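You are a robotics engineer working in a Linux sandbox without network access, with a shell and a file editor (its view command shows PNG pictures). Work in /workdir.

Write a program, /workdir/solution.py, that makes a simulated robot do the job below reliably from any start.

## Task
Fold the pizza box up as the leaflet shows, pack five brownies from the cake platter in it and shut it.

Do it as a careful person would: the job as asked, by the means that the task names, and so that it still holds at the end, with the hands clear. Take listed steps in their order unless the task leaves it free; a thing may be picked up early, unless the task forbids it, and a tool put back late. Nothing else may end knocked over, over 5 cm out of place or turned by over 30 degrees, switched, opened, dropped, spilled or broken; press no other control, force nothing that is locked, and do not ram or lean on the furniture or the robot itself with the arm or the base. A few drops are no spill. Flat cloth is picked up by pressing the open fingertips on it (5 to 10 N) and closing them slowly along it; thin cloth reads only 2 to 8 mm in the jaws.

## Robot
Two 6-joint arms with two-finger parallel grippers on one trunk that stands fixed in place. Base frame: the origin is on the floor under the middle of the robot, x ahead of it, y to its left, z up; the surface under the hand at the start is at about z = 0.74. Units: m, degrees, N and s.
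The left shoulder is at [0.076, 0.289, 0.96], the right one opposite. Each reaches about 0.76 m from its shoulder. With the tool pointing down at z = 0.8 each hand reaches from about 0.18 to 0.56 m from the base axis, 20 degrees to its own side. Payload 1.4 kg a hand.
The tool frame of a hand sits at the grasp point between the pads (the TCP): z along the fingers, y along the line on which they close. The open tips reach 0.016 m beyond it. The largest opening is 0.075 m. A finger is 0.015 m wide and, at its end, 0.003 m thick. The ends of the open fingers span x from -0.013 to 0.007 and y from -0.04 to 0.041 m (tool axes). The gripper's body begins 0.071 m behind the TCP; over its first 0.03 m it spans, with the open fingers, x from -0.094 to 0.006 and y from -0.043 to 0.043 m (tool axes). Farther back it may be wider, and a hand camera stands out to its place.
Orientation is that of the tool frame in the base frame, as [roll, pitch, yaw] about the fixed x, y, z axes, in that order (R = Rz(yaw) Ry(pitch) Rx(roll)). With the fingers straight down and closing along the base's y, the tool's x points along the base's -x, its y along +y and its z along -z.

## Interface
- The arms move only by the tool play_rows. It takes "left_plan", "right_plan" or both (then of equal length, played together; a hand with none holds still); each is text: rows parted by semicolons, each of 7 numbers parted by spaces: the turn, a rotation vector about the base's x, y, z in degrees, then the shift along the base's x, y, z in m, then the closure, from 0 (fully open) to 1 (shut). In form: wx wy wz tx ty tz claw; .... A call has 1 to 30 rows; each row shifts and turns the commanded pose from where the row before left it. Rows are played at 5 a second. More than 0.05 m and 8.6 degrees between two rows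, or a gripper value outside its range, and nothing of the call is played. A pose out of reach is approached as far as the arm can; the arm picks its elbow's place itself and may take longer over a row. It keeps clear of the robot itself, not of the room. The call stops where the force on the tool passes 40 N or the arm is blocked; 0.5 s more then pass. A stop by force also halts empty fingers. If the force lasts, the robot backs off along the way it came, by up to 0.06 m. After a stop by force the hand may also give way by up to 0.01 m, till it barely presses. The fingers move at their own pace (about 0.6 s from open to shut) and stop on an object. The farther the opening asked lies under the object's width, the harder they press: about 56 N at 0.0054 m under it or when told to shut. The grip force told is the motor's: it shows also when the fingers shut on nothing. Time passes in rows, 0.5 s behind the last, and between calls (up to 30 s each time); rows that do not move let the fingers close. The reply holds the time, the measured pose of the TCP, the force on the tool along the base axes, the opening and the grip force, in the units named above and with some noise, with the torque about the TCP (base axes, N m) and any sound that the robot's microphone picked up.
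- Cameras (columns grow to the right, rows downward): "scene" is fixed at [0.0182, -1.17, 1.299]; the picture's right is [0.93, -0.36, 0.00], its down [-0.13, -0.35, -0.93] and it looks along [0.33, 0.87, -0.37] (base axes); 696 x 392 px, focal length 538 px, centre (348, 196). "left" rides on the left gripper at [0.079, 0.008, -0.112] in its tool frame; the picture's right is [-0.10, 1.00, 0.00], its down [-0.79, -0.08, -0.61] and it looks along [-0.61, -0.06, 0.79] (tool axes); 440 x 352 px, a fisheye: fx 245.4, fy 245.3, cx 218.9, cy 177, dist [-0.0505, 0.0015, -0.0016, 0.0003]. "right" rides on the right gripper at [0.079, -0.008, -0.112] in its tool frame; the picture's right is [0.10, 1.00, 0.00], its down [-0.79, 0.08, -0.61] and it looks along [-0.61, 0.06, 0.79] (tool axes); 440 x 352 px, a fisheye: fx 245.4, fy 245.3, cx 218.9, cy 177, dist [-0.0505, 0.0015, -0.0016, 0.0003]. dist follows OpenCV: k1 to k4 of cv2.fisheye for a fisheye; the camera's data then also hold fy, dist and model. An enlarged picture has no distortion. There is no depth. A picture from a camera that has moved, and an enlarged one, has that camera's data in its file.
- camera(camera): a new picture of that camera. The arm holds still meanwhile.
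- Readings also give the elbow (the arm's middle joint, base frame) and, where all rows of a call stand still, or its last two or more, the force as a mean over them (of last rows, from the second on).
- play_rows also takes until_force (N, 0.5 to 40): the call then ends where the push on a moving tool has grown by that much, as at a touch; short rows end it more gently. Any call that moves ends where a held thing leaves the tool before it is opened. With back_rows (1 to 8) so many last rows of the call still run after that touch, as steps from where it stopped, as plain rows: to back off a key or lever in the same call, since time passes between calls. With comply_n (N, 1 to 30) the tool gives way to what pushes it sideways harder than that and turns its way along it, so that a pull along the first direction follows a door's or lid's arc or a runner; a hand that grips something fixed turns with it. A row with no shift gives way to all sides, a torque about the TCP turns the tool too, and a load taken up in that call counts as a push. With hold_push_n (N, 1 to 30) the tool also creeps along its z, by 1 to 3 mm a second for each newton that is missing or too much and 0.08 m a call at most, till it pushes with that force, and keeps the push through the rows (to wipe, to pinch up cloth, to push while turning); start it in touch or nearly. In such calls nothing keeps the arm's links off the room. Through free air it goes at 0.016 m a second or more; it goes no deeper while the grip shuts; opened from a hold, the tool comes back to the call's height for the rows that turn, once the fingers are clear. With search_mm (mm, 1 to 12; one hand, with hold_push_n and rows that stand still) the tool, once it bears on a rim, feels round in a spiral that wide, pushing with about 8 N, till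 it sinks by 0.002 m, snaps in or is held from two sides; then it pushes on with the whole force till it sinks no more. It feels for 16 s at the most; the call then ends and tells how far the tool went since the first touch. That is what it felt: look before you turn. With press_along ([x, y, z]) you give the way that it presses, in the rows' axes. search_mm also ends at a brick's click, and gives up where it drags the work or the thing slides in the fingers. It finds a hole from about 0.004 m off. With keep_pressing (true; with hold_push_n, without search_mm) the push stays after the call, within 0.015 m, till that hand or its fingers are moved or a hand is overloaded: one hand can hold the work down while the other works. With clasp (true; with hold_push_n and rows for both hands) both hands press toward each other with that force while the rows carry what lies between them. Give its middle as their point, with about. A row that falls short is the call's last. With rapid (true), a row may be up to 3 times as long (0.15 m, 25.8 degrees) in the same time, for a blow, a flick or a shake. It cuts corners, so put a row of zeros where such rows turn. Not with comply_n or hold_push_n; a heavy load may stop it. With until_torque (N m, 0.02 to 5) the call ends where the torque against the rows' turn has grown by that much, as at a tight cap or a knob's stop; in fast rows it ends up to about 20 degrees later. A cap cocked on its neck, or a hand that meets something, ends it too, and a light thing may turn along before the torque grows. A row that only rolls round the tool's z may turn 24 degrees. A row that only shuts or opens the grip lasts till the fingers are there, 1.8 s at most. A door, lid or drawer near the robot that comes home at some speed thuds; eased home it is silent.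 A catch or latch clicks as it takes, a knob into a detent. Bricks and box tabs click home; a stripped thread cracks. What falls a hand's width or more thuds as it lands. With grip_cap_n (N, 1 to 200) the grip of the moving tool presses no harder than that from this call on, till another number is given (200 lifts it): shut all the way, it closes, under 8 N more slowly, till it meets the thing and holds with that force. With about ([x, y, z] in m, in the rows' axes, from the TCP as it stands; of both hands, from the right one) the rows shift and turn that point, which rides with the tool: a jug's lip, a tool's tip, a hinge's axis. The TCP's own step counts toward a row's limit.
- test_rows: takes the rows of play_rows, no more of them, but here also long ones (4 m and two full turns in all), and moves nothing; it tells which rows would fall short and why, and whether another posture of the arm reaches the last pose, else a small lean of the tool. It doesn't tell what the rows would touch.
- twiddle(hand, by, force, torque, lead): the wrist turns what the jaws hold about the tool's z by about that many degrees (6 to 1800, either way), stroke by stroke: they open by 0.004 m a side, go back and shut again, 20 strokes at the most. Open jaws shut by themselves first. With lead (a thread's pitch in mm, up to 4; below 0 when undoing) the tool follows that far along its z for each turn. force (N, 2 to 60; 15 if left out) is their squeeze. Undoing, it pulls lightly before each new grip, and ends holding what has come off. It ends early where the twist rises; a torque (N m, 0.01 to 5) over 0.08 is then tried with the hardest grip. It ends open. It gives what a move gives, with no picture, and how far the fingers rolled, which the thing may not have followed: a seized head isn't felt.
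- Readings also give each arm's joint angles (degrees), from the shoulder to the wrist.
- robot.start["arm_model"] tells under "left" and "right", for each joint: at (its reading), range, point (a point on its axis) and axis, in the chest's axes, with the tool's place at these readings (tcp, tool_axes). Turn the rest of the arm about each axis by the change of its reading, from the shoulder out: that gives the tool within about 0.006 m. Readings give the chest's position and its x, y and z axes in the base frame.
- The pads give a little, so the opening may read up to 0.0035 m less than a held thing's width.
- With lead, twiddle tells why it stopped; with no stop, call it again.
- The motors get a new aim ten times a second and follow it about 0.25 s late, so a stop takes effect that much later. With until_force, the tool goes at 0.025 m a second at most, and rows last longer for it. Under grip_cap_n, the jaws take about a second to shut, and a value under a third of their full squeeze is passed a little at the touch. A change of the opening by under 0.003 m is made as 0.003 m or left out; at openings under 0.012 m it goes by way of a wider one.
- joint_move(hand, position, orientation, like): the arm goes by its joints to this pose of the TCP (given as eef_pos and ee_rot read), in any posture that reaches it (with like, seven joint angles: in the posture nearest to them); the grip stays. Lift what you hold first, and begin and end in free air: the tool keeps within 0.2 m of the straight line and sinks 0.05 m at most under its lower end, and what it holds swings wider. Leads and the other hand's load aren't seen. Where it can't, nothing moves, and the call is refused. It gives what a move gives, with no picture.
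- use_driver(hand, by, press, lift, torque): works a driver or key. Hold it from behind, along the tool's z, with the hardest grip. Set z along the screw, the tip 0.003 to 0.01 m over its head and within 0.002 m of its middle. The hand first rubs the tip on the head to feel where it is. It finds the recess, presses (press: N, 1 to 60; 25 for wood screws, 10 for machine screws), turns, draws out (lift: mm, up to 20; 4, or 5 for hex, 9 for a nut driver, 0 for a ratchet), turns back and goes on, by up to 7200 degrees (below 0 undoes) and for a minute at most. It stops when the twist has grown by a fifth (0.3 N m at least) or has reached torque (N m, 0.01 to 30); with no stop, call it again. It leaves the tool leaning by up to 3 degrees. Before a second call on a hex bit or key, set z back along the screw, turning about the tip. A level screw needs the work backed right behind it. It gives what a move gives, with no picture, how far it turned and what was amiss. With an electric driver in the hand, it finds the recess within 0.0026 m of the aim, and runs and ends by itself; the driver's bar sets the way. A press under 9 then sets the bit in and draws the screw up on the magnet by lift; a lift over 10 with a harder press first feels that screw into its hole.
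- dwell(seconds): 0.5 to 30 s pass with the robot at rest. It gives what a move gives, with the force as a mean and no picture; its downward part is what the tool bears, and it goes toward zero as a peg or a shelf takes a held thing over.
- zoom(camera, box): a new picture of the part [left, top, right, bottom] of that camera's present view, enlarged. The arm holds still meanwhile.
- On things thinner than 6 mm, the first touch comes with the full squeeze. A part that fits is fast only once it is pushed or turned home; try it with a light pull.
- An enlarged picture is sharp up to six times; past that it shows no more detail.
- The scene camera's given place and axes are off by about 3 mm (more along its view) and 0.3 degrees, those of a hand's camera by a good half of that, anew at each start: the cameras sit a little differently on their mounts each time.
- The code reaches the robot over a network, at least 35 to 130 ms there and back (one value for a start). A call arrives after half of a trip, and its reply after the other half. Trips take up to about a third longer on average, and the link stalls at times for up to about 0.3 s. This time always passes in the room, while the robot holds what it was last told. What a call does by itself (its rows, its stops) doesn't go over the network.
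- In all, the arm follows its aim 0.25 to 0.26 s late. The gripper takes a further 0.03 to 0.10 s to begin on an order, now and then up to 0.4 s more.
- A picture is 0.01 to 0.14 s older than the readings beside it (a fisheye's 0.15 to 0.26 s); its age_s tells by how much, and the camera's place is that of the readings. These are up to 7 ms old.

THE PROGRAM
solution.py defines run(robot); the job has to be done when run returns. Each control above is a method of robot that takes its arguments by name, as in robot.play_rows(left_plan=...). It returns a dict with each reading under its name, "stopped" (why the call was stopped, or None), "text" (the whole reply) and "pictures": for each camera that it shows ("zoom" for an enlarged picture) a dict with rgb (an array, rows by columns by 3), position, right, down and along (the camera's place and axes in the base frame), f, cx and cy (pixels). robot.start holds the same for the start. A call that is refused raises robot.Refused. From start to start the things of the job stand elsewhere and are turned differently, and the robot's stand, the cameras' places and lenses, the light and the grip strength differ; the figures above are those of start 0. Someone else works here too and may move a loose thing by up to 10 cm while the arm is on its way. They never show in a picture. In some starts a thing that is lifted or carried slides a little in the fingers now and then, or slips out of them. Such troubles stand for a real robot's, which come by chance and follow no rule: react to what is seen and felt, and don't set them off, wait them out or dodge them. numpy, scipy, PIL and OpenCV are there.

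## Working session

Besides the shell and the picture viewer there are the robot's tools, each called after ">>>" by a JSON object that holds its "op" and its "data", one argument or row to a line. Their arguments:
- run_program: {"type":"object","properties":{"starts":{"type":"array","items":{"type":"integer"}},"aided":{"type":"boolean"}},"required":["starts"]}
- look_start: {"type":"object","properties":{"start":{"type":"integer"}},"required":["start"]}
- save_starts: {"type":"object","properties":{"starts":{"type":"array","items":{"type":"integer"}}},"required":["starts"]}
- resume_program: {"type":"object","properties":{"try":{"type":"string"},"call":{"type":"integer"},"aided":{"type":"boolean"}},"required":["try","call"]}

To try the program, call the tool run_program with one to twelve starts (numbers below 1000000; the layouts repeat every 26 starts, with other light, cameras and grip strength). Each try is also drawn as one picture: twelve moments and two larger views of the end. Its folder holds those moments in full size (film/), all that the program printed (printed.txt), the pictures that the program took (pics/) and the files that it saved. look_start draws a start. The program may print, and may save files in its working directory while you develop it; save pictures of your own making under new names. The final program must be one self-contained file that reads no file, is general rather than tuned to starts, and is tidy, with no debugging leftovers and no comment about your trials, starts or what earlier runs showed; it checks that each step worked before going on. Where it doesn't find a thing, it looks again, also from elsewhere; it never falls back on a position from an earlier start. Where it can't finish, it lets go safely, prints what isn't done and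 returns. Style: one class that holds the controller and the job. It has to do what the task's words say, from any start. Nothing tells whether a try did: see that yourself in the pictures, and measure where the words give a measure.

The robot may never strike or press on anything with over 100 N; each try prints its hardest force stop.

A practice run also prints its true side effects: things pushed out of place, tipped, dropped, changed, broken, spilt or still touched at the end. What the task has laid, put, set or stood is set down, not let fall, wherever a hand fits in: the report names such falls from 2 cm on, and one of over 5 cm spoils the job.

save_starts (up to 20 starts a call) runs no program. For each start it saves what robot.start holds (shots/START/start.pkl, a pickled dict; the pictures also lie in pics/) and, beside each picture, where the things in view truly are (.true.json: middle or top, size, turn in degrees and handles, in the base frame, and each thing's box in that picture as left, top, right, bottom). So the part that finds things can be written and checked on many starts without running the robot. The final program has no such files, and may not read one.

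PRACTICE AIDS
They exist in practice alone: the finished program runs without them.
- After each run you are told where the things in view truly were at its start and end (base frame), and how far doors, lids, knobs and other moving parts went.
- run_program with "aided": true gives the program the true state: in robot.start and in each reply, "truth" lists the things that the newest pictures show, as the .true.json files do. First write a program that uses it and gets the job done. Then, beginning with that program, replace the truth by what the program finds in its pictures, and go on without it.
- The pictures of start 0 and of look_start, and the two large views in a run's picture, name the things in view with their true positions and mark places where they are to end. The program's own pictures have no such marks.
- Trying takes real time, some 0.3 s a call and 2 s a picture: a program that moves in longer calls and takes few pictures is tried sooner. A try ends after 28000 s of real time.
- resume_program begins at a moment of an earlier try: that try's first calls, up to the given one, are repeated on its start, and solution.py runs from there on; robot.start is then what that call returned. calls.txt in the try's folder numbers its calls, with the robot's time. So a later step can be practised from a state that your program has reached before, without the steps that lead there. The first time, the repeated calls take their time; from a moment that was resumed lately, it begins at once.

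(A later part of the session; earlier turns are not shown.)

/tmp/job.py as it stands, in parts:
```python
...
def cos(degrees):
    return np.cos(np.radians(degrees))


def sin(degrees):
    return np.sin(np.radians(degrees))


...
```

```bash
cd /workdir; cat src/e_two.py; cat dev/wrap.py; cat /tmp/e.py; cat dev/mk.sh dev/lg.sh
```

```text
    # ------------------------------------------------------------ folding a panel that lies on the table

    GRAB, LEAN, CRUSH, PINCH, TOP = 7, 6, 22, 13, 34

    @staticmethod
    def crease_line(hinge, along):
        """A point on a crease, the way across it to the panel's edge, and how far that is."""
        panel = PANELS[hinge]
        return (panel.hinge + along * np.abs(np.cross(panel.outward, Z)) + CARD / 2 * Z, panel.outward,
                ((panel.outline - panel.hinge) @ panel.outward).max() - 0.003 * (hinge == 'inner wall'))

    def pinch_phases(self, hinge, along, tool):
        """Waypoints to stand astride of a flat panel, to pinch it, to lean so that its edge lifts, and to let go."""
        origin, out, radius = self.crease_line(hinge, along)
        inset, outer = 0.0705 - radius, np.sign(tool[:, 1] @ out)

        def at(lean, width, press=0, shared=0, up=0.0, squeeze=0):
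            inner_tip, outer_tip = (vec(-0.001, side * (width / 2 + 0.001), TIP[2]) for side in (-outer, outer))
            return self.way(origin - inset * out + (CARD / 2 + up) * Z, turn(np.cross(out, Z), lean) @ tool, width - squeeze,
                            inner_tip, -press * (Z + 0.15 * (lean > 0) * out), inner_tip + shared * (outer_tip - inner_tip))

        return [[at(0, OPEN, up=0.085), at(-2.3, OPEN, up=0.012)],
                [at(-2.3, OPEN, up=up) for up in (0.008, 0.004, 0)] + [at(-2.3, OPEN, press, 0.3) for press in (4, 9, 14, 20)],
                [at(-2.3, OPEN, 20, 0.3, squeeze=0.0165)] * 4,
                [at(lean, 0.069, 20 - lean / 5, squeeze=0.02) for lean in np.linspace(0, self.TOP, 7)[1:]],
                [at(self.TOP, 0.072, 7), at(self.TOP, OPEN, 4), at(self.TOP, OPEN, up=0.005), at(15, OPEN, up=0.03), at(0, OPEN, up=0.085)]]

    def pinch(self, hand, phases):
        above, down, grip, lean, away = phases
        if self.settle({hand: above[1:]}, 0.0025) and self.move({hand: down}) and self.move({hand: grip}, grip_cap_n=self.PINCH):
            self.move({hand: lean}, step=0.05, grip_cap_n=self.PINCH)
        self.settle({hand: away}, 0.03, grip_cap_n=200)
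        self.disturb(0.004, 1.5)

    def sweep_phases(self, hinge, along, tool, bend):
        """Waypoints for the outer finger: down beside a panel whose edge is off the table, over with it, and back."""
        origin, out, radius = self.crease_line(hinge, along)
        tool = turn(np.cross(Z, out), self.LEAN) @ tool
        tip = vec(-0.001, np.sign(tool[:, 1] @ out) * OPEN / 2, TIP[2])

        def at(angle, push=0.0, off=0.0, up=0.0):
            radial, back = cos(angle) * out + sin(angle) * Z, sin(angle) * out - cos(angle) * Z
            overlap = np.interp(angle, (50, 85), (radius * sin(10), 0.012)) * (radial if angle > 84 else Z + sin(self.LEAN) * out)
            turning = np.interp(angle, (10, 60, 90, 130, 160), (2.5, 3.5, 5, 6, self.CRUSH if 'side' in hinge else 8))
            slant = np.interp(angle, (10, 50, 84, 100), (np.degrees(np.arcsin(2.5 / self.GRAB)), 50, 84, 90))
            return self.way(origin + radius * radial + CARD / 2 * sin(angle) * back - overlap + off * out + up * Z,
                            tool, OPEN, tip, -push * turning * (back + radial * cos(slant) / sin(slant)))

        rest = 0.6 * (bend - 15) - 10 * ('side' in hinge)
        return [[at(10, off=0.009, up=0.03), at(10, off=0.009, up=0.012)],
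                [at(10, off=0.009), at(10), at(10, 0.5)] + [at(angle, 1) for angle in np.linspace(10, bend, 17)],
                [at(angle, 0.3) for angle in np.linspace(bend - 8, rest, 4)] + [at(rest, off=0.01), at(rest, off=0.01, up=0.07)]]

    def sweep(self, hand, hinge, phases):
        """Push a panel over. Tells how far it went, as the finger feels it."""
        above, over, back = phases
        if self.settle({hand: above}, 0.003):
            self.stroke(hand, over)
        origin, out, _ = self.crease_line(hinge, 0)
        tool = self.in_box(hand, TIP)[1]
        felt = self.in_box(hand, TIP + np.sign(tool[:, 1] @ out) * self.width(hand) / 2 * Y)[0] - origin
        self.push(hand, back[:-1])
        self.settle({hand: back[-1:]}, 0.03)
        self.disturb(0.005, 2)
        return np.degrees(np.arctan2(felt[2] - CARD / 2, felt @ out)) % 360

    def stroke(self, hand, over):
        self.push(hand, over, still=4)

    def crease_phases(self, hinge, along, tool, bend):
        return self.pinch_phases(hinge, along, tool) + self.sweep_phases(hinge, along, tool, bend)

    def crease(self, hinge, span, spots, goal, bend):
        """Fold a panel over, far enough for it to spring back to goal."""
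        for attempt in range(5):
            choices = [Choice(10 * abs(along), hand, partial(self.crease_phases, hinge, along, attitude(yaw), bend))
                       for along, hand, yaw in product(span, HANDS, (90, -90) if PANELS[hinge].outward[0] else (0, 180))]
            choice = self.arrange(choices, spots, 22, hinge, elsewhere=attempt == 2)
            hand, flat = choice.hand, self.angle(hinge) < 45
            if flat:
                self.pinch(hand, choice.phases()[:5])
                self.expect(hinge, 10, 4)
                self.look(hand)
            felt = self.sweep(hand, hinge, choice.phases()[5:])
            self.say('felt', felt)
            if 'side' in hinge and flat and felt > 164:
                self.expect(hinge, 5, 4)
            else:
                self.expect(hinge, *((0.6 * (min(felt, 148) - 10), 5) if 'side' in hinge else (60, 20)))
            self.look(hand)
            if self.angle(hinge) > goal:
                return
        raise GiveUp('the %s does not stay up' % hinge)

    # ------------------------------------------------------------ the ears

    def behind(self, hinge, angle, spot, tool, off=0.0, push=0.0):
        """The waypoint at which the shut fingers touch the back of a panel, their tip by a spot of the flat blank."""
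        folds, number = self.state[FOLDS].copy(), NAMES.index(hinge)
        folds[number - 1] = np.radians(angle)
        rotation, shift = (part[number] for part in fold_blank(folds))
        tip, back = rotation @ spot + shift, -rotation[:, 2]
        normals, distances = finger_faces(0)
        edge = (RIM_POINT[RIM_PANEL == number] @ rotation.T + shift - tip) @ tool + TIP
        rates = normals @ (back @ tool)
        crossings = (edge @ normals.T - distances) / np.where(np.abs(rates) < 1e-6, 1e-6, rates)
        enter, leave = np.where(rates > -1e-6, crossings, -1).max(1), np.where(rates > -1e-6, 1, crossings).min(1)
        clear = max([np.abs(back @ tool) @ vec(0.008, 0.003, 0), *leave[leave > enter]])
        return self.way(tip + (clear + CARD / 2 + off) * back, tool, 0, force=-push * back)

    def nudge_phases(self, hinge, spot, tool, bend, rest):
        """Waypoints to come down behind a standing panel, to push it till it is bent so far, and to let it spring back."""
        start = self.angle(hinge)
        down = self.behind(hinge, start, spot, tool, 0.012)
        back = [self.behind(hinge, bend + share * (rest - bend), spot, tool, 0.008 * share) for share in (0.33, 0.67, 1)]
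        return [[lifted(down, 0.075), lifted(down, 0.04)], [down],
                [self.behind(hinge, angle, spot, tool, push=1.5 * (angle - start) / (bend - start))
                 for angle in np.linspace(start, bend, int(abs(bend - start) / 12) + 2)],
                back + [lifted(back[-1], 0.08)]]

    def nudge(self, hand, hinge, spot, tools, bend, rest):
        """Push a standing panel over with the shut fingers, in the best of some (cost, orientation) pairs."""
        choices = [Choice(cost, hand, partial(self.nudge_phases, hinge, spot, tool, bend, rest)) for cost, tool in tools]
        spots = list(product((0, -0.03), np.array([0.04, 0.07, 0.135]) * (-1 if hand == 'left' else 1)))
        above, down, over, back = self.arrange(choices, spots, 14, hinge if 'ear' in hinge else None).phases()
        if self.settle({hand: above[1:]}, 0.004) and self.move({hand: down}, step=0.02):
            self.move({hand: over}, still=2)
        self.settle({hand: back}, 0.03)
        self.disturb(0.003, 1)

    def fold_ear(self, ear, bend):
        """Fold an ear in, with the fingers turned to lie flat on it at the end."""
        panel = PANELS[ear]
        across, along = np.sign(panel.hinge[:2])
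        hand = 'left' if along > 0 else 'right'
        tools = [(0.2 * pitch + 0.05 * (60 - yaw), turn(Y, -pitch) @ attitude(yaw * across * along))
                 for pitch, yaw in product((0, 15, 30), (60, 30, 0))]
        self.nudge(hand, ear, panel.hinge + 0.04 * panel.outward + 0.002 * across * X, tools, bend, 0.6 * (bend - 15) + 8)
        self.expect(ear, 0.6 * (bend - 15), 12)
        self.expect(panel.parent, min(self.angle(panel.parent), 75), 4)
        self.look(hand)

    def straighten(self, side):
        """Push a side upright, from where it springs back less far than it stood."""
        across = np.sign(PANELS[side].hinge[0])
        tools = [(0.1 * pitch + 0.02 * abs(yaw), turn(Y, -pitch) @ attitude(yaw)) for pitch, yaw in product((0, 15, 30), (0, 45, -45, 90))]
        self.nudge('left', side, vec(across * 0.135, 0.07, 0), tools, 98, 80)
        self.expect(side, 83, 4)

    def fold_sides(self):
        for side, k in (('far', 1), ('near', -1)):
            self.crease(side + ' side', (0, 0.04, -0.04, 0.075, -0.075),
                        list(product((0.02 * k, -0.02 * k, -0.06 * k), (-0.085, -0.05, 0, 0.05, 0.085))), 72, 168)

    def fold_ears(self):
        for end, side in product(('back', 'front'), ('far', 'near')):
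            self.fold_ear('%s %s ear' % (side, end), self.EAR)

    EAR = 155

    # ------------------------------------------------------------ the front wall

    def lift_inner_wall(self):
        for attempt in range(4):
            choices = [Choice(0, 'left', partial(self.pinch_phases, 'inner wall', -0.018, attitude()))]
            choice = self.arrange(choices, list(product((0, -0.03), (-0.04, -0.07))), 14)
            self.pinch('left', choice.phases())
            self.expect('wall top', 12, 6)
            self.expect('inner wall', 5, 1)
            self.look('left')
            if self.angle('wall top') + self.angle('inner wall') > 10:
                return
        raise GiveUp('the inner wall does not come off the table')


# ---------------------------------------------------------------- DEV
import os, sys, pickle, glob, traceback
np.set_printoptions(precision=1, suppress=True, linewidth=220)
START = int(re.findall(r'start(\d+)', os.getcwd())[-1]) if 'start' in os.getcwd() else -1
def short(n): return {'front wall':'FW','wall top':'WT','inner wall':'IW','back wall':'BW','lid':'L','flap':'FL'}.get(n) or n[0]+''.join(w[0] for w in n.split()[1:]).upper()
def own(n): return n[10:].replace('left', 'far').replace('right', 'near').replace('lid wing', 'wing').replace('lid flap', 'flap')
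class Spy:
    def __init__(s, robot):
        s.r, s.start, s.n, s.Refused = robot, robot.start, 0, robot.Refused
        s.ang, s.seen, s.box, s.br, s.t, s.tilt = {}, {}, None, [], 0, 0; s.take(robot.start)
    def take(s, r):
        s.t = r.get('time_s', s.t); T = r.get('truth') or []
        s.seen = {own(t['name']): t['now'] for t in T if 'now' in t}; s.ang.update(s.seen)
        for t in T:
            if t['name'] == 'pizza box': s.box = vec(*t['centre'][:2], (t['yaw'] + 360) % 360 - 180); s.tilt = t['tilt']
        b = [t for t in T if t['name'] == 'brownie']
        if b: s.br = b
    def __getattr__(s, name):
        def f(**k):
            r = getattr(s.r, name)(**k); s.n += 1; s.take(r); s.last = r; return r
        return f
class Dev(PizzaBoxJob):
    SAVE = None
    def __init__(s, robot, resume=None):
        s.out = open('log.txt', 'w', buffering=1); s.snaps = {}; s.pics = []; s.told = {}
        super().__init__(Spy(robot))
        if resume:
            S = pickle.load(open(glob.glob('/workdir/runs/%s_start%d' % (resume, START))[0] + '/snaps.pkl', 'rb'))
            t = min(S, key=lambda t: abs(t - robot.start['time_s'])); d = pickle.loads(S[t]); s.robot.n = d.pop('n'); s.robot.ang = {**d.pop('ang'), **s.robot.ang}
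            d['aim'] = {h: Way(*w) for h, w in d['aim'].items()}; d['bracing'] = {h: Brace(*w) for h, w in d.get('bracing', {}).items()}; s.__dict__.update(d); s.snaps[t] = S[t]; s.say('resumed at call', s.robot.n, 't', t, robot.start['time_s'])
    def say(s, *a): print(*a, file=s.out)
    def keep(s):
        d = {k: v for k, v in s.__dict__.items() if k not in ('robot', 'out', 'snaps', 'pics', 'told', 'hold', 'out_dir')}
        d['aim'] = {h: tuple(w) for h, w in s.aim.items()}; d['bracing'] = {h: tuple(w) for h, w in s.bracing.items()}
        d['reading'] = {k: v for k, v in s.reading.items() if k != 'pictures'}
        s.snaps[s.robot.t] = pickle.dumps({**d, 'n': s.robot.n, 'ang': dict(s.robot.ang)})
    def where(s):
        fr = [f for f in traceback.extract_stack() if f.name not in ('move', 'where', 'observe', 'head', 'settle', 'glide', 'look', 'push', '<module>', 'run', 'main')]
        return '%s:%d' % (fr[-1].name[:9], fr[-1].lineno)
    def head(s):
        R = s.robot; ch = {n: v for n, v in R.seen.items() if abs(v - s.told.get(n, 0)) >= 1}; s.told.update(ch)
        b = '' if R.box is None else ' B%.0f,%.0f,%.1f%s' % (R.box[0] * 1e3, R.box[1] * 1e3, R.box[2], ' tilt%s' % R.tilt if R.tilt else '')
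        if b == s.told.get('b'): b = ''
        else: s.told['b'] = b
        return '#%d t%.0f %s%s %s' % (R.n, R.t, s.where(), b, ' '.join('%s=%.0f' % (short(n), v) for n, v in ch.items()))
    def move(s, plans, **k):
        ok = super().move(plans, **k); o = ''
        for h in plans:
            p, T = s.in_box(h, TIP + (s.FINGER(h) if hasattr(s, 'FINGER') else 0)); F = np.array(s.reading[h + '_contact_force']) @ s.box_frame()[1]
            o += ' |%s %.0f,%.0f,%.0f w%.1f g%.0f F%.0f,%.0f,%.0f' % (h[0], *p * 1e3, s.width(h) * 1e3, s.reading[h + '_gripper_force'], *F)
        x = [l for l in s.reading['text'].split('\n') if 'out of reach' in l or 'ound' in l[:8] or 'heard' in l]
        s.say(s.head() + o, (s.reading['stopped'] or '')[-110:], *[l[-150:] for l in x]); s.keep()
        return ok
    def rebase(s, *a, **k):
        super().rebase(*a, **k)
        if len(s.aim) == 2: s.keep()
    def observe(s, hand, picture):
        s.pics.append(dict(n=s.robot.n, hand=hand, pic=picture, state=s.state.copy(), spread=s.spread.copy(), reading={k: v for k, v in s.reading.items() if k not in ('pictures', 'truth')}, aim=dict(s.aim), sighted=set(s.sighted), ang=dict(s.robot.ang), box=s.robot.box))
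        ok = super().observe(hand, picture); R = s.robot; e = s.state[BOX]
        A = ' '.join('%s~%.0f(%.0f)±%.0f' % (short(n), s.angle(n), R.ang.get(n, 0), s.doubt(n)) for n in HINGES if max(abs(s.angle(n)), abs(R.ang.get(n, 0))) > 1.5)
        s.say(s.head(), 'SEE', hand[0], 'ok' if ok else 'FAIL', '%.2f %d %s' % (s.match[0], s.match[1], 'anew' * s.match[2]), 'est %.0f,%.0f,%.1f' % (e[0] * 1e3, e[1] * 1e3, np.degrees(e[2])), A); s.keep()
        return ok
    def plan(s, choices, places, *a):
        import time; t = time.process_time(); m, i, c, b = r = super().plan(choices, places, *a); A = c.phases.args[:4]
        eul = lambda T: Rotation.from_matrix(T @ np.diag([-1., 1, -1])).as_euler('zxy', degrees=True).round()
        s.say('PLAN m%.0f place%s %s' % (m, (places[i] * [1e3, 1e3, 57.3]).round() if i else '-', c.hand[0]), *[eul(x) if np.ndim(x) == 2 else x for x in A], *((b.spot[:2] * 1e3, eul(b.tool)) if b else ()), 'cpu%.1f' % (time.process_time() - t)); return r
    def slide_box(s, place):
        s.say('SLIDE to %.0f,%.0f,%.0f' % (place[0] * 1e3, place[1] * 1e3, np.degrees(place[2]))); return super().slide_box(place)
    def survey(s):
        br = s.robot.br; super().survey(); br = br or s.robot.br
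        if not hasattr(s, 'platter_edge'): s.platter_edge = np.mean([t['centre'][0] for t in br]) - 0.036 + s.state[BOX][0] - s.robot.box[0]
    def mark(s, tag):
        R = s.robot; m = 'MARK %s #%d t%.0f ' % (tag, R.n, R.t) + ' '.join('%s=%.0f' % (short(n), v) for n, v in R.ang.items() if abs(v) > 1.5); s.say(m); print(m); s.keep()
def main(robot, steps, resume=None, cls=None):
    j = (cls or Dev)(robot, resume)
    try: steps(j)
    except GiveUp as e: print('GIVEUP', e); j.say('GIVEUP', e)
    except Exception: print(traceback.format_exc()[-700:]); j.say(traceback.format_exc())
    j.mark('end'); pickle.dump(j.snaps, open('snaps.pkl', 'wb')); pickle.dump([{**p, 'aim': {h: tuple(w) for h, w in p['aim'].items()}} for p in j.pics], open('pics.pkl', 'wb'))
class D2(Dev):
    out_dir=None
    def FINGER(s,h):
        if s.out_dir is None or s.width(h)<0.045: return 0
        T=s.in_box(h,TIP)[1]; return np.sign(T[:,1]@s.out_dir)*s.width(h)/2*Y
    def crease(s,hinge,*a):
        s.out_dir=PANELS[hinge].outward; super().crease(hinge,*a); s.out_dir=None; s.mark(hinge)
def steps(j):
    j.survey(); j.fold_sides(); j.EAR={1:150,4:160,6:160,20:140,13:150}.get(START,150); j.fold_ears(); j.mark('ears'); j.lift_inner_wall(); j.mark('iw')
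    j.straighten('far side'); j.straighten('near side'); j.look('left')
def run(robot): main(robot,steps,cls=D2)
#!/bin/bash
cd /workdir; cat src/[a-y]_*.py dev/wrap.py $1 > solution.py; cp solution.py /tmp/job.py; python3 -m py_compile solution.py && rm -rf __pycache__
#!/bin/bash
# lg.sh RUN START FROM TO [regex]: compact log
awk -v a=$3 -v b=$4 '/^#[0-9]+ /{n=substr($1,2)+0} n>=a&&n<=b' /workdir/runs/$1_start$2/log.txt | grep -E "${5:-.}" | sed -E 's/ g[0-9]{2} / /g; s/ g0 / /g; s/ w0.0//g; s/ w7[45]\.[0-9]//g; s/(left|right) hand out of reach.*(would meet the|joint) ([a-z0-9]+).*short by ([0-9.]+) m.*/OOR \3 \4/; s/ t[0-9]+ / /; s/:[0-9]+//; s/ cpu.*//; s/[a-zA-Z]+~-?[01]\(-?[012]\)±[0-9]+ ?//g; s/ +/ /g' | cut -c1-${W:-150}
```

View /workdir/dev/leaflet.png

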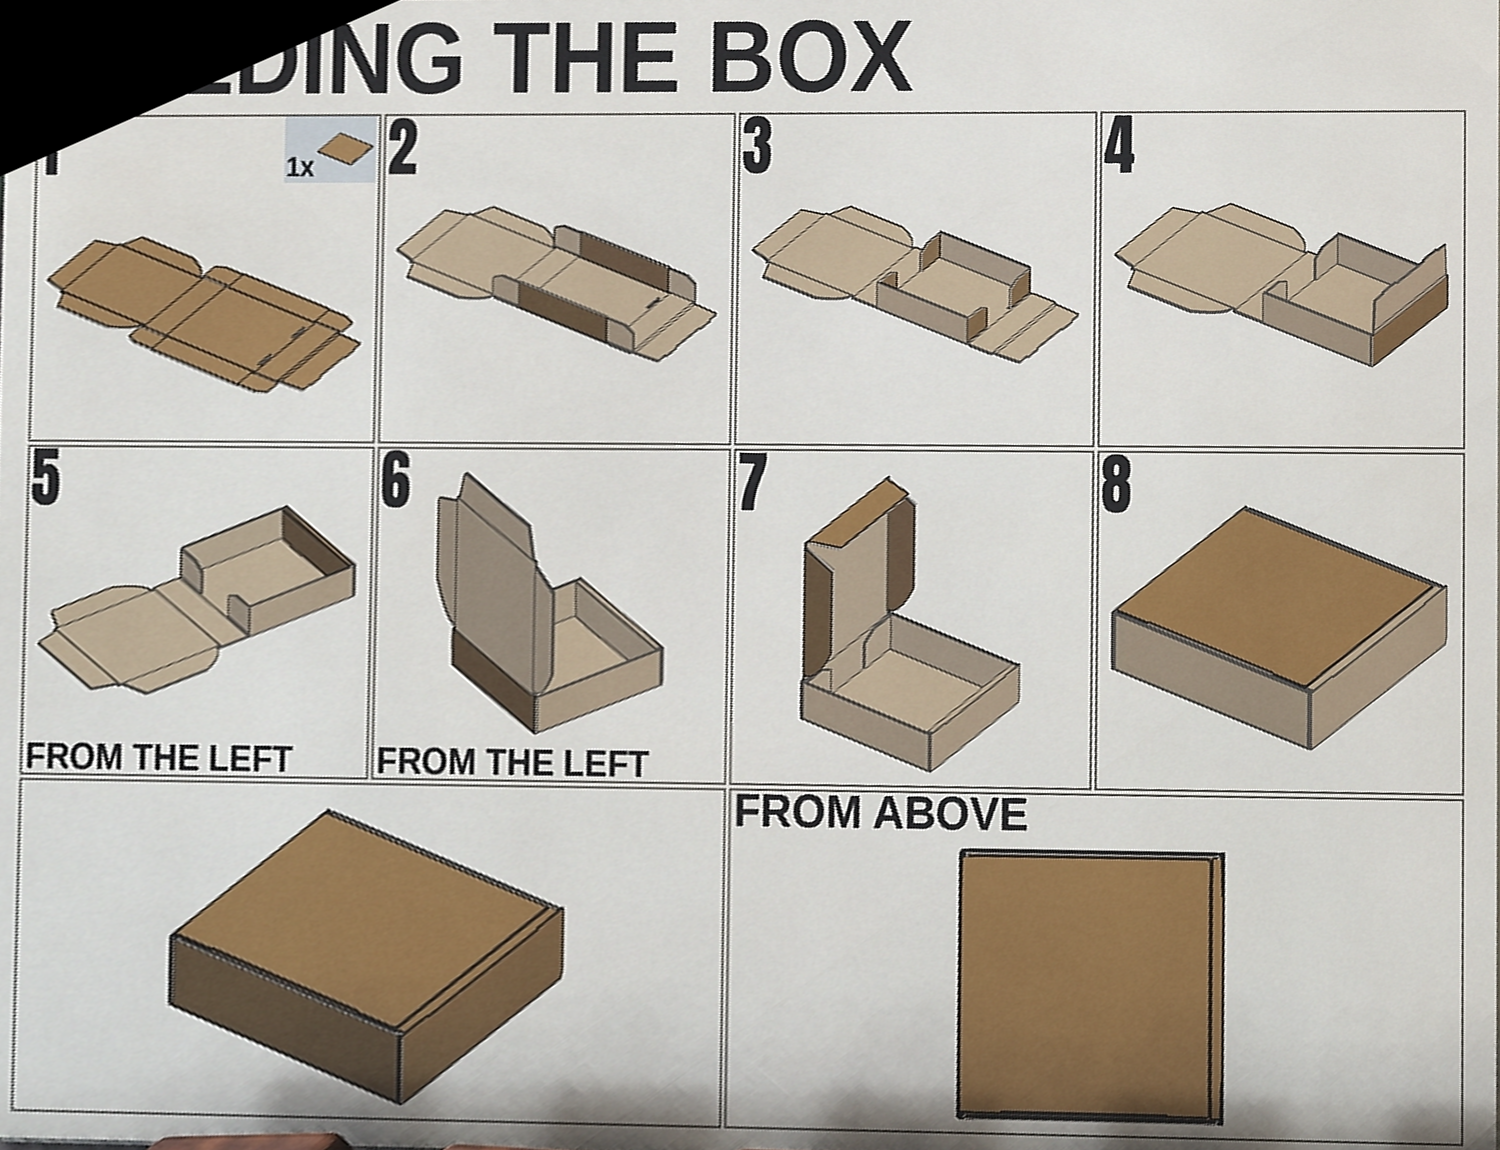

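```bash
cd /workdir; grep -n "def roll_way" -A22 dev/old/src5/e_two.py; tail -45 runs/034_start1/solution.py; cut -c1-170 runs/034_start1/log.txt | tail -32
```

```text
109:    def roll_way(self, y, z, lean, width, force=(0, 0), squeeze=0):
110-        """The inner finger's tip is at y, z across the front wall, and the hand leans outward."""
111-        tip = vec(-0.001, -width / 2, TIP[2])
112-        return self.way(vec(-0.006, y, z), turn(X, -lean) @ attitude(0, self.roll_pitch), width - squeeze, tip, vec(0, *force))
113-
114-    roll_pitch = 0
        s.say(s.head(), 'SEE', hand[0], 'ok' if ok else 'FAIL', '%.2f %d %s' % (s.match[0], s.match[1], 'anew' * s.match[2]), 'est %.0f,%.0f,%.1f' % (e[0] * 1e3, e[1] * 1e3, np.degrees(e[2])), A); s.keep()
        return ok
    def stroke(s, hold, *a, **k):
        s.hold = hold
        try: return super().stroke(hold, *a, **k)
        finally: s.hold = None
    def slide_box(s, place):
        s.say('SLIDE to %.0f,%.0f,%.0f' % (place[0] * 1e3, place[1] * 1e3, np.degrees(place[2]))); return super().slide_box(place)
    def survey(s):
        br = s.robot.br; super().survey(); br = br or s.robot.br
        if not hasattr(s, 'platter_edge'): s.platter_edge = np.mean([t['centre'][0] for t in br]) - 0.036 + s.state[BOX][0] - s.robot.box[0]
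    def mark(s, tag):
        R = s.robot; m = 'MARK %s #%d t%.0f ' % (tag, R.n, R.t) + ' '.join('%s=%.0f' % (short(n), v) for n, v in R.ang.items() if abs(v) > 1.5); s.say(m); print(m); s.keep()
def main(robot, steps, resume=None, cls=None):
    j = (cls or Dev)(robot, resume)
    try: steps(j)
    except GiveUp as e: print('GIVEUP', e); j.say('GIVEUP', e)
    except Exception: print(traceback.format_exc()[-700:]); j.say(traceback.format_exc())
    j.mark('end'); pickle.dump(j.snaps, open('snaps.pkl', 'wb')); pickle.dump([{**p, 'aim': {h: tuple(w) for h, w in p['aim'].items()}} for p in j.pics], open('pics.pkl', 'wb'))
def chain(fw,phi,s,off=0.004):
    top=vec(0.1015,0.0015)+0.051*vec(cos(fw),sin(fw)); a=fw+phi/2; b=fw+phi
    return top+0.0068*vec(cos(a),sin(a))+s*vec(cos(b),sin(b))+off*vec(sin(b),-cos(b))
def steps(j):
    j.expect('wall top',15,2); j.expect('inner wall',6,2)
    for h in('far side','near side'): j.expect(h,66,3)
    j.look('left')
    W=j.roll_way
    under=[W(0.225,0.04,50,0),W(0.218,0.007,50,0)]
    lift=[W(0.201,0.008,50,0)]+[W(*chain(fw,phi,s),lean,0,(-f*sin(fw+phi*0.7),f*cos(fw+phi*0.7))) for fw,phi,s,lean,f in((2,21,0.04,50,0.5),(10,24,0.037,50,1),(20,28,0.034,48,1.2),(32,34,0.031,44,1.5),(44,40,0.029,38,1.8),(56,47,0.028,31,2),(68,55,0.027,23,2.3),(80,65,0.027,15,2.6))]
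    u=chain(80,65,0.027)
    wide=[W(*u,15,w,(-2,-1.5)) for w in(0.015,0.03,0.05,0.05)]
    over=[W(0.076,0.063,24,0.046,(-2.5,-3.5)),W(0.067,0.052,28,0.043,(-2.5,-4.5))]
    down=[W(0.068,0.039,20,0.038,(-2,-4.5)),W(0.073,0.028,10,0.031,(-1,-4))]
    shut=[W(0.083,0.022,4,0.02,(0,-2)),W(0.093,0.02,0,0.011,(0,0)),W(0.093,0.02,0,0.01,(0,0),0.01)]
    m,way=j.choose_brace('right',[lift[-1],wide[-1],over[-1],down[-1],shut[-1]],[(x,y) for y in(-0.02,-0.04,-0.06,-0.075) for x in(0,-0.03)],18)
    j.say('brace',m,way.tcp*1e3,'margin',j.margin('left',under+lift+wide+over+down+shut))
    j.glide('left',under[0],0.004); j.brace('right',way)
    j.settle({'left':under[1:]},0.002); j.move({'left':lift[:4]},step=0.012); j.move({'left':lift[4:]},step=0.012)
    for part in(wide,over,down,shut[:2]):
        j.move({'left':part},step=0.008,still=1); j.say(j.reading['text'][-200:] if 'lick' in j.reading['text'] else '')
    j.move({'left':shut[2:]},still=4,grip_cap_n=25); j.say(j.reading['text'][-300:]); j.mark('squeezed')
    j.move({'left':[W(0.075,0.02,0,0.045),W(0.075,0.1,0,0.045)]},grip_cap_n=200); j.let_go('right')
    for h in('front wall','wall top','inner wall','far side','near side','far front ear','near front ear'): j.expect(h,89,4)
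    j.observe('left',j.snap('left')); j.observe('right',j.snap('right'))
def run(robot): main(robot,steps,'033')
brace 14 [385.1 -71.5 759. ] margin 37.30404589242966
#352 t579 steps:1096  |l -7,227,40 w0.0 g38 F0,0,1 
#353 t582 brace:918 nBE=77 fBE=77 |r -1,-37,24 w0.0 g43 F2,0,0 
#354 t583 brace:920  |r 1,-40,2 w0.0 g43 F1,1,18 
#355 t584 steps:1097  |l -5,217,10 w0.0 g39 F0,1,1 
#356 t585 steps:1097  |l -7,218,5 w0.0 g38 F-0,0,1 
#357 t586 steps:1097  |l -7,217,6 w0.0 g38 F1,0,-1 
#358 t588 steps:1097 IW=13 WT=28 FW=11 |l -5,181,46 w0.0 g38 F1,2,-2 
#359 t592 steps:1097 IW=17 WT=34 FW=81 nFE=90 fFE=90 |l -3,81,84 w0.0 g38 F-1,2,2 
#360 t594 steps:1099 IW=14 WT=29 FW=89 nFE=99 fFE=99 |l -1,101,78 w49.7 g0 F1,0,3 

#361 t596 steps:1099 WT=39 IW=19 FW=100 nFE=126 fFE=125 nS=69 |l -3,77,56 w44.0 g0 F-1,1,5 

#362 t598 steps:1099 WT=44 IW=21 FW=103 nFE=140 fFE=141 nS=70 |l -3,73,56 w31.3 g1 F-3,3,13 

#363 t599 steps:1099 WT=48 IW=17 FW=104 nFE=146 fFE=146 nS=69 |l -1,76,56 w11.3 g1 F-1,0,11 

#364 t601 steps:1100 FW=103 nFE=143 fFE=142 |l -1,72,58 w0.0 g1 F-2,-0,12 
angles: [32.2, 48.8, 0.0, 86.9, 40.0, 90.8, 31.2]
right_elbow: [0.2449, -0.1831, 1.134]
left joints allow a turn about the tool's z of: [20.0, -80.0]
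chest position: [-0.0003, -0.0001, 0.9601]
chest axes: [[1.0, 0.0, 0.0004], [0.0, 1.0, 0.0], [-0.0004, 0.0, 1.0]]
stops so far: 2, the hardest at 40 N
MARK squeezed #364 t601 IW=16 WT=49 FW=103 fFE=142 nFE=143 nBE=77 fBE=77 FL=88 fW=81 fS=65 nS=69 nW=81
#365 t602 steps:1101 IW=9 WT=28 FW=85 nFE=90 nS=67 fS=68 |l -6,103,98 w44.8 g0 F-0,1,-1 
#366 t604 let_go:926 B403,-34,0.0 nFE=89 fFE=89 |r -2,-45,42 w0.0 g43 F-0,1,-1  right hand out of reach, approached as far as the arm can: row 4 (row 4: the arm would mee
#367 t604 let_go:926 B403,-35,0.0 FW=83 nFE=88 fFE=88 |r -2,-46,42 w0.0 g44 F-0,-0,-0  right hand out of reach, approached as far as the arm can: row 1 (row 1: the arm wo
#368 t605 let_go:926 B403,-37,0.0 FW=82 nFE=87 fFE=86 |r -2,-46,42 w0.0 g43 F-1,0,0  right hand out of reach, approached as far as the arm can: row 1 (row 1: the arm woul
#369 t605 steps:1103  SEE l FAIL 0.53 36 anew est 387,-32,-1.1 FW~89(82)±4 WT~89(28)±4 IW~89(9)±4 FL~88(88)±0 fS~89(68)±4 fFE~89(86)±4 fBE~78(77)±2 fW~80(81)±1 nS~89(67)±
#370 t605 steps:1103 B403,-40,0.0 FW=80 nFE=85 fFE=85 SEE r FAIL 0.22 30 anew est 387,-32,-1.1 FW~89(80)±4 WT~89(28)±4 IW~89(9)±4 FL~88(88)±0 fS~89(68)±4 fFE~89(85)±4 fBE
MARK end #370 t605 IW=9 WT=28 FW=80 fFE=85 nFE=85 nBE=77 fBE=77 FL=88 fW=81 fS=68 nS=67 nW=81
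```

```bash
cd /workdir; dev/lg.sh 036 1 100 140; ls runs/036_start1; ls runs/036_start1/film; cat dev/mont.py dev/snap.py
```

```text
#100 nudge |l -154,138,17 F-1,-1,4 
#101 nudge nFE=148 nS=70 |l -84,66,37 F0,1,1 
#102 nudge nFE=76 |l -67,119,118 F0,-0,-0 
#103 fold_ear SEE l ok 0.90 123 est 358,5,-0.7 fS~67(67)±2 fFE~84(79)±2 fBE~83(79)±4 nS~69(70)±1 nFE~81(76)±12 nBE~82(72)±12
MARK ears #103 fFE=79 nFE=76 nBE=72 fBE=79 fS=67 nS=70
PLAN m10 place- l inner wall -0.018 [0. 0. 0.] [ 0. -70.] [0. 0. 0.]
#104 let_go |r -1,-138,99 F0,0,-0 
#105 arrange |l -17,178,89 F-1,1,-0 
#106 brace |r 1,-69,27 F1,0,0 
#107 brace |r -1,-71,4 F-0,-1,15 
#108 arrange SEE l ok 0.92 102 est 359,3,-0.7 fS~68(67)±2 fFE~84(79)±3 fBE~83(79)±4 nS~70(70)±1 nFE~81(76)±12 nBE~82(72)±12
#109 pinch |l -18,174,14 F-0,0,-0 
#110 pinch |l -18,175,2 F1,-4,23 
#111 pinch |l -19,176,2 w62.4 g8 F-0,-2,22 
#112 pinch IW=13 WT=16 fFE=90 |l -19,175,17 w52.7 g6 F1,4,12 OOR other 0.005
#113 pinch IW=-1 WT=2 |l -19,184,22 w71.3 F-0,5,16 OOR other 0.007
#114 pinch fFE=79 |l -11,141,46 F0,1,0 
#115 pinch |l -17,177,88 F-1,-0,-1 
#116 lift_inne SEE l ok 0.82 88 est 358,4,-0.9 WT~11(2)±6 IW~5(-1)±1 fS~69(68)±2 fFE~84(79)±3 fBE~83(79)±4 nS~70(70)±1 nFE~80(76)±12 nBE~82(72)±12
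MARK iw #116 fFE=79 nFE=76 nBE=72 fBE=79 fS=68 nS=70
PLAN m8 place- l far side [0.1 0.1 0. ] [ 45. 0. -15.] 98 [ 0. -135.] [0. 0. 0.]
PLAN m8 place- l far side [0.1 0.1 0. ] [ 45. 0. -15.] 98 [ 0. -135.] [0. 0. 0.]
#117 let_go |r -1,-73,102 F-0,0,-0 
#118 park |r -48,-452,224 F1,-1,0 
#119 arrange |l 142,70,102 F-2,2,-0 
#120 brace |r -0,-136,27 F1,0,1 
#121 brace |r 0,-134,3 F-0,0,17 
#122 arrange SEE l ok 0.93 66 est 358,1,-1.0 IW~5(-1)±1 fS~67(68)±1 fFE~83(79)±2 fBE~83(79)±5 nS~70(70)±2 nFE~81(76)±12 nBE~82(72)±12
#123 nudge |l 145,69,64 F0,-0,1 
#124 nudge |l 145,70,23 F-1,0,1 
#125 nudge B370,3,0.0 tilt2 BW=2 fS=92 |l 109,72,37 F5,-0,-1 
#126 nudge B370,3,0.0 BW=-0 fS=78 |l 127,71,111 F1,0,-0 
PLAN m21 place- l near side [-0.1 0.1 0. ] [0. 0. 0.] 98 [ 0. -135.] [0. 0. 0.]
#127 arrange |l -146,67,100 F1,-1,-1 
#128 arrange SEE l ok 0.92 100 est 358,1,-0.6 IW~5(-1)±1 fS~80(78)±2 fFE~83(79)±3 fBE~81(79)±2 nS~70(70)±2 nFE~80(76)±12 nBE~82(72)±12
#129 nudge |l -150,70,65 F-0,-0,0 
#130 nudge |l -150,72,24 F-1,0,0 
#131 nudge nS=92 |l -115,73,40 F-3,1,1 
#132 nudge nS=78 |l -134,70,114 F0,-0,-1 
#133 steps SEE l ok 0.91 106 est 358,2,-0.7 IW~5(-1)±1 fS~79(78)±2 fFE~82(79)±3 fBE~81(79)±2 nS~83(78)±4 nFE~80(76)±12 nBE~82(72)±13
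MARK end #133 fFE=79 nFE=76 nBE=72 fBE=79 fS=78 nS=78
calls.txt
film
film.png
log.txt
pics
pics.pkl
printed.txt
snaps.pkl
solution.py
00_0s.png
01_19s.png
02_33s.png
03_52s.png
04_66s.png
05_89s.png
06_101s.png
07_121s.png
08_136s.png
09_163s.png
10_185s.png
11_217s.png
import pickle,sys,numpy as np,cv2
from PIL import Image
def mont(ims,cols,out='/tmp/a.png',scale=1,labels=None):
    h=max(i.shape[0] for i in ims); w=max(i.shape[1] for i in ims)
    rows=(len(ims)+cols-1)//cols
    M=np.zeros((rows*h,cols*w,3),np.uint8)
    for k,i in enumerate(ims):
        i=np.ascontiguousarray(i).copy()
        if labels: cv2.putText(i,str(labels[k]),(4,16),0,0.55,(255,0,0),2)
        M[k//cols*h:k//cols*h+i.shape[0],k%cols*w:k%cols*w+i.shape[1]]=i
    if scale!=1: M=cv2.resize(M,None,fx=scale,fy=scale,interpolation=cv2.INTER_AREA if scale<1 else cv2.INTER_CUBIC)
    Image.fromarray(M).save(out)
# load a snapshot of a run into a job object:  j=load('035',20,31)
import sys,os,pickle,numpy as np
sys.path.insert(0,'/workdir/dev'); import fake; J=fake.J
def load(run,start,call): return J.Dev(fake.Fake(start,run,call),run)
```

```bash
cd /workdir
cut -c1-150 runs/033_start1/log.txt | tail -14; tail -22 runs/033_start1/solution.py | cut -c1-200; grep -c . runs/036_start4/log.txt; dev/lg.sh 036 4 125 160 | grep -E "pinch|MARK|PLAN"; dev/lg.sh 036 6 0 999 | grep -E "MARK"; dev/lg.sh 036 6 0 999 | grep -B14 "MARK iw"
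```

```text
#340 t560 stroke:830  |l 0,178,2 w75.1 g0 F0,-0,22 d20 l-1 
#341 t562 stroke:839  |l -1,172,2 w64.3 g6 F-0,0,20 d21 l-1 
#342 t563 stroke:849 B399,-20,1.0  |l 2,152,19 w39.7 g0 F-2,3,18 d23 l42 
#343 t566 stroke:857 B400,-22,1.0  |l -0,176,92 w74.5 g0 F0,-0,-0 d21 l0 
#344 t566 steps:1078  SEE l ok 0.72 94  est 383,-21,-0.2 WT~0(9)±0 IW~11(4)±2 FL~88(88)±0 fS~72(64)±0 fFE~78(77)±2 fBE~77(78)±2 fW~80(81)±1 nS~69(65)±
MARK IW #344 t566 IW=4 WT=9 fFE=77 nFE=75 nBE=78 fBE=78 FL=88 fW=81 fS=64 nS=65 nW=81
#345 t568 stroke:826  |l 2,176,27 w74.5 g0 F0,1,-0 d21 l-1 
#346 t570 stroke:830  |l -2,175,2 w74.5 g1 F-1,-0,21 d22 l-1 
#347 t572 stroke:839 B401,-22,1.0 IW=5 |l -2,172,2 w63.2 g10 F0,1,18 d20 l-1 
#348 t573 stroke:849 B401,-30,0.0 IW=20 WT=36 |l 1,160,24 w50.2 g5 F0,2,17 d18 l44 
#349 t576 stroke:857 B403,-32,0.0 IW=6 WT=15 |l -1,180,90 w75.1 g0 F2,-1,-1 d18 l-0 
#350 t576 steps:1078  SEE l ok 0.65 74  est 386,-31,-1.1 WT~0(15)±0 IW~21(6)±2 FL~88(88)±0 fS~72(65)±0 fFE~78(77)±2 fBE~77(78)±2 fW~80(81)±1 nS~69(65)
MARK IW #350 t576 IW=6 WT=15 fFE=77 nFE=75 nBE=78 fBE=78 FL=88 fW=81 fS=65 nS=65 nW=81
MARK end #350 t576 IW=6 WT=15 fFE=77 nFE=75 nBE=78 fBE=78 FL=88 fW=81 fS=65 nS=65 nW=81
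    def survey(s):
        br = s.robot.br; super().survey(); br = br or s.robot.br
        if not hasattr(s, 'platter_edge'): s.platter_edge = np.mean([t['centre'][0] for t in br]) - 0.036 + s.state[BOX][0] - s.robot.box[0]
    def mark(s, tag):
        R = s.robot; m = 'MARK %s #%d t%.0f ' % (tag, R.n, R.t) + ' '.join('%s=%.0f' % (short(n), v) for n, v in R.ang.items() if abs(v) > 1.5); s.say(m); print(m); s.keep()
def main(robot, steps, resume=None, cls=None):
    j = (cls or Dev)(robot, resume)
    try: steps(j)
    except GiveUp as e: print('GIVEUP', e); j.say('GIVEUP', e)
    except Exception: print(traceback.format_exc()[-700:]); j.say(traceback.format_exc())
    j.mark('end'); pickle.dump(j.snaps, open('snaps.pkl', 'wb')); pickle.dump([{**p, 'aim': {h: tuple(w) for h, w in p['aim'].items()}} for p in j.pics], open('pics.pkl', 'wb'))
def steps(j):
    j.park('right')
    j.fold_ears('front'); j.mark('front ears')
    j.fold_ears('back'); j.mark('back ears')
    j.park('right')
    m,hold=j.choose_hold('inner wall',0.0); j.say('hold',m,hold.hand)
    j.glide(hold.hand,j.pinch_way(hold,0.02,0,OPEN,lift=0.09)); j.look(hold.hand)
    for k in range(3):
        j.stroke(hold,120); j.look(hold.hand); j.mark('IW')
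        if j.robot.ang['inner wall']+j.robot.ang['wall top']>18: break
def run(robot): main(robot,steps,'030')
185
MARK ears #128 nS=73 nBE=4 nFE=78 fS=65 fFE=82 fBE=85
PLAN m9 place- l inner wall -0.018 [0. 0. 0.] [-30. -70.] [0. 0. 0.]
#134 pinch |l -17,177,15 F-1,-0,0 
#135 pinch |l -19,175,13 F1,0,0 
#136 pinch |l -17,176,3 F0,-1,23 
#137 pinch |l -17,176,2 w73.1 g8 F0,-1,23 
#138 pinch fFE=114 |l -17,158,18 w49.3 F-1,2,12 
#139 pinch fFE=82 |l -17,174,85 F1,-0,0 
MARK iw #140 nS=73 nBE=4 nFE=78 fS=65 fFE=82 fBE=85
PLAN m9 place- l far side [0.1 0.1 0. ] [ 45. 0. -15.] 98 [ 0. -135.] [0. 0. 0.]
PLAN m9 place- l far side [0.1 0.1 0. ] [ 45. 0. -15.] 98 [ 0. -135.] [0. 0. 0.]
PLAN m13 place- l near side [-0.1 0.1 0. ] [0. 0. 0.] 98 [ 0. -135.] [0. 0. 0.]
MARK end #157 nS=81 nBE=4 nFE=78 fS=78 fFE=82 fBE=85
MARK far side #39 fBE=-15 fS=79 fFE=-12
MARK near side #193 nBE=-10 fBE=-15 nS=77 fS=78 fFE=-12 nFE=-9
MARK ears #252 nBE=78 fBE=84 nS=71 fS=66 fFE=86 nFE=-6
MARK iw #272 nBE=78 fBE=83 nS=71 fS=66 fFE=87 WT=5 nFE=-7
MARK end #300 nBE=78 fBE=83 nS=74 fS=79 fFE=87 WT=5 nFE=-7
#260 slide_box SEE r ok 0.97 131 est 336,50,-2.9 fS~66(66)±1 fFE~90(86)±2 fBE~83(84)±2 nS~71(71)±1 nFE~87(-7)±12 nBE~80(78)±6
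PLAN m7 place- l inner wall -0.018 [0. 0. 0.] [-30. -70.] [0. 0. 0.]
#261 arrange |l -18,174,88 F0,-0,2 
#262 brace |r -32,-71,26 F-1,-1,0 
#263 brace |r -30,-71,2 F-1,0,17 
#264 arrange SEE l ok 0.73 97 est 337,50,-2.9 fS~66(66)±1 fFE~90(86)±2 fBE~83(83)±2 nS~71(71)±1 nFE~87(-7)±12 nBE~80(78)±6
#265 pinch |l -18,175,13 F-0,-0,2 
#266 pinch |l -18,176,-0 F1,0,18 
#267 pinch B350,46,-4.0 |l -19,175,-0 w66.3 F1,-0,19 
#268 pinch IW=14 WT=23 fFE=104 |l -19,172,17 w56.4 g3 F-1,4,8 OOR other 0.005
#269 pinch B350,45,-4.0 IW=-1 WT=5 fFE=107 |l -19,181,23 w71.2 F-1,6,12 OOR other 0.015
#270 pinch fFE=87 |l -14,140,52 F1,-0,-0 
#271 pinch |l -17,176,87 F0,0,-1 
#272 lift_inne SEE l ok 0.69 92 est 337,51,-3.1 WT~6(5)±4 IW~5(-1)±1 fS~67(66)±2 fFE~90(87)±3 fBE~83(83)±2 nS~71(71)±1 nFE~87(-7)±12 nBE~80(78)±6
MARK iw #272 nBE=78 fBE=83 nS=71 fS=66 fFE=87 WT=5 nFE=-7
```

```bash
cd /workdir; python3 - <<'E'
import numpy as np
c=lambda d:np.cos(np.radians(d)); s_=lambda d:np.sin(np.radians(d)); u=lambda d:np.array([c(d),s_(d)])
for fw,phi,s,zo in ((2,18,.043,0),(12,24,.041,0),(26,31,.04,0),(42,41,.04,0),(56,54,.04,0),(65,70,.04,0),(71,88,.04,.042),(79,101,.04,.036),(86,115,.039,.030),(89,135,.038,.026),(90,158,.036,.021),(90,180,.034,.018)):
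    top=np.array([.1015,.0015])+.051*u(fw); b=fw+phi; n=u(b-90)
    p=top+.0068*u(fw+phi*.6)+s*u(b)+n*(.0015+.003*max(0,s_(b))*1+.001)
    o=np.array([.1015,.0015])+(zo-.0015)/s_(fw)*u(fw)+.0015*u(fw-90)
    d=o-p; print(fw,phi,(p*1e3).round(1), *( ('w',round(np.hypot(*d)*1e3,1),'lean',round(np.degrees(np.arctan2(-d[1],d[0])))) if zo else ()))
E
cat dev/fake.py | head -70
```

```text
2 18 [200.7  16.2]
12 24 [193.2  35.8]
26 31 [178.2  59.4]
42 41 [152.4  80.9]
56 54 [121.5  90. ]
65 70 [96.  85.8]
71 88 [78.3 73. ] w 49.8 lean 39
79 101 [66.1 58.5] w 49.2 lean 28
86 115 [61.6 43.6] w 45.5 lean 18
89 135 [66.6 29.1] w 36.9 lean 5
90 158 [78.9 19.5] w 24.1 lean -4
90 180 [92.5 16.4] w 10.6 lean -9
# offline dry run: kinematics only, pictures are skipped.  fake.py START [RUN CALL]
import sys,os,pickle,glob,json,time,numpy as np
os.makedirs('/tmp/dry',exist_ok=True); os.chdir('/tmp/dry'); sys.path.insert(0,'/tmp')
import job as J
from scipy.spatial.transform import Rotation as R
class Fake:
    Refused=RuntimeError
    def __init__(s,n,run=None,call=None):
        s.start=pickle.load(open('/workdir/shots/%d/start.pkl'%(n%26),'rb')); s.t=0; J.START=n
        s.start['truth']=json.load(open(glob.glob('/workdir/shots/%d/**/*scene*.true.json'%(n%26),recursive=True)[0]))['things']
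        if run:
            S=pickle.load(open('/workdir/runs/%s_start%d/snaps.pkl'%(run,n),'rb'))
            s.t,d=min(((t,pickle.loads(v)) for t,v in S.items()),key=lambda p:abs(p[1]['n']-int(call)))
            s.start.update(d['reading']); s.start['time_s']=s.t; s.start['truth']=[]
        s.r=dict(s.start)
    def play_rows(s,left_plan=None,right_plan=None,rapid=False,**k):
        r=dict(s.r); r['text']=''; r['stopped']=None
        for h,p in(('left',left_plan),('right',right_plan)):
            if not p: continue
            rows=np.array([[float(v) for v in x.split()] for x in p.split(';')]); assert len(rows)<=30
            P=np.array(r[h+'_eef_pos']); M=R.from_euler('xyz',r[h+'_ee_rot'],degrees=True)
            for x in rows:
                assert np.linalg.norm(x[:3])<=8.6*(3 if rapid else 1) and np.linalg.norm(x[3:6])<=0.05*(3 if rapid else 1)
                P=P+x[3:6]; M=R.from_rotvec(np.radians(x[:3]))*M
            r[h+'_eef_pos']=P; r[h+'_ee_rot']=M.as_euler('xyz',degrees=True); r[h+'_grip_width']=0.075*(1-rows[-1,6]); n=len(rows)
        s.t+=n*0.2+0.6; r['time_s']=s.t; r.pop('truth',None); s.r=r; return r
    def camera(s,camera): return {'pictures':{camera:s.start['pictures'][camera]}}
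    def zoom(s,camera,box): return {'pictures':{'zoom':s.start['pictures'][camera]}}
    def dwell(s,seconds): return s.r
def obs(s,hand,picture):
    s.match=(1,0,False)
    for h in J.HINGES:
        if s.doubt(h)>8: s.expect(h,25 if h=="wall top" else 95 if h=="flap" else 90,2)
    return True
J.PizzaBoxJob.observe=obs; J.PizzaBoxJob.learn_fingertips=lambda *a:None
J.FRICTION_LAG[:]=0
_sw=J.PizzaBoxJob.sweep
J.PizzaBoxJob.sweep=lambda s,*a:(_sw(s,*a),146)[1]
if __name__=='__main__':
    t=time.process_time(); J.run(Fake(int(sys.argv[1]),*sys.argv[2:])); print('cpu',time.process_time()-t)
```

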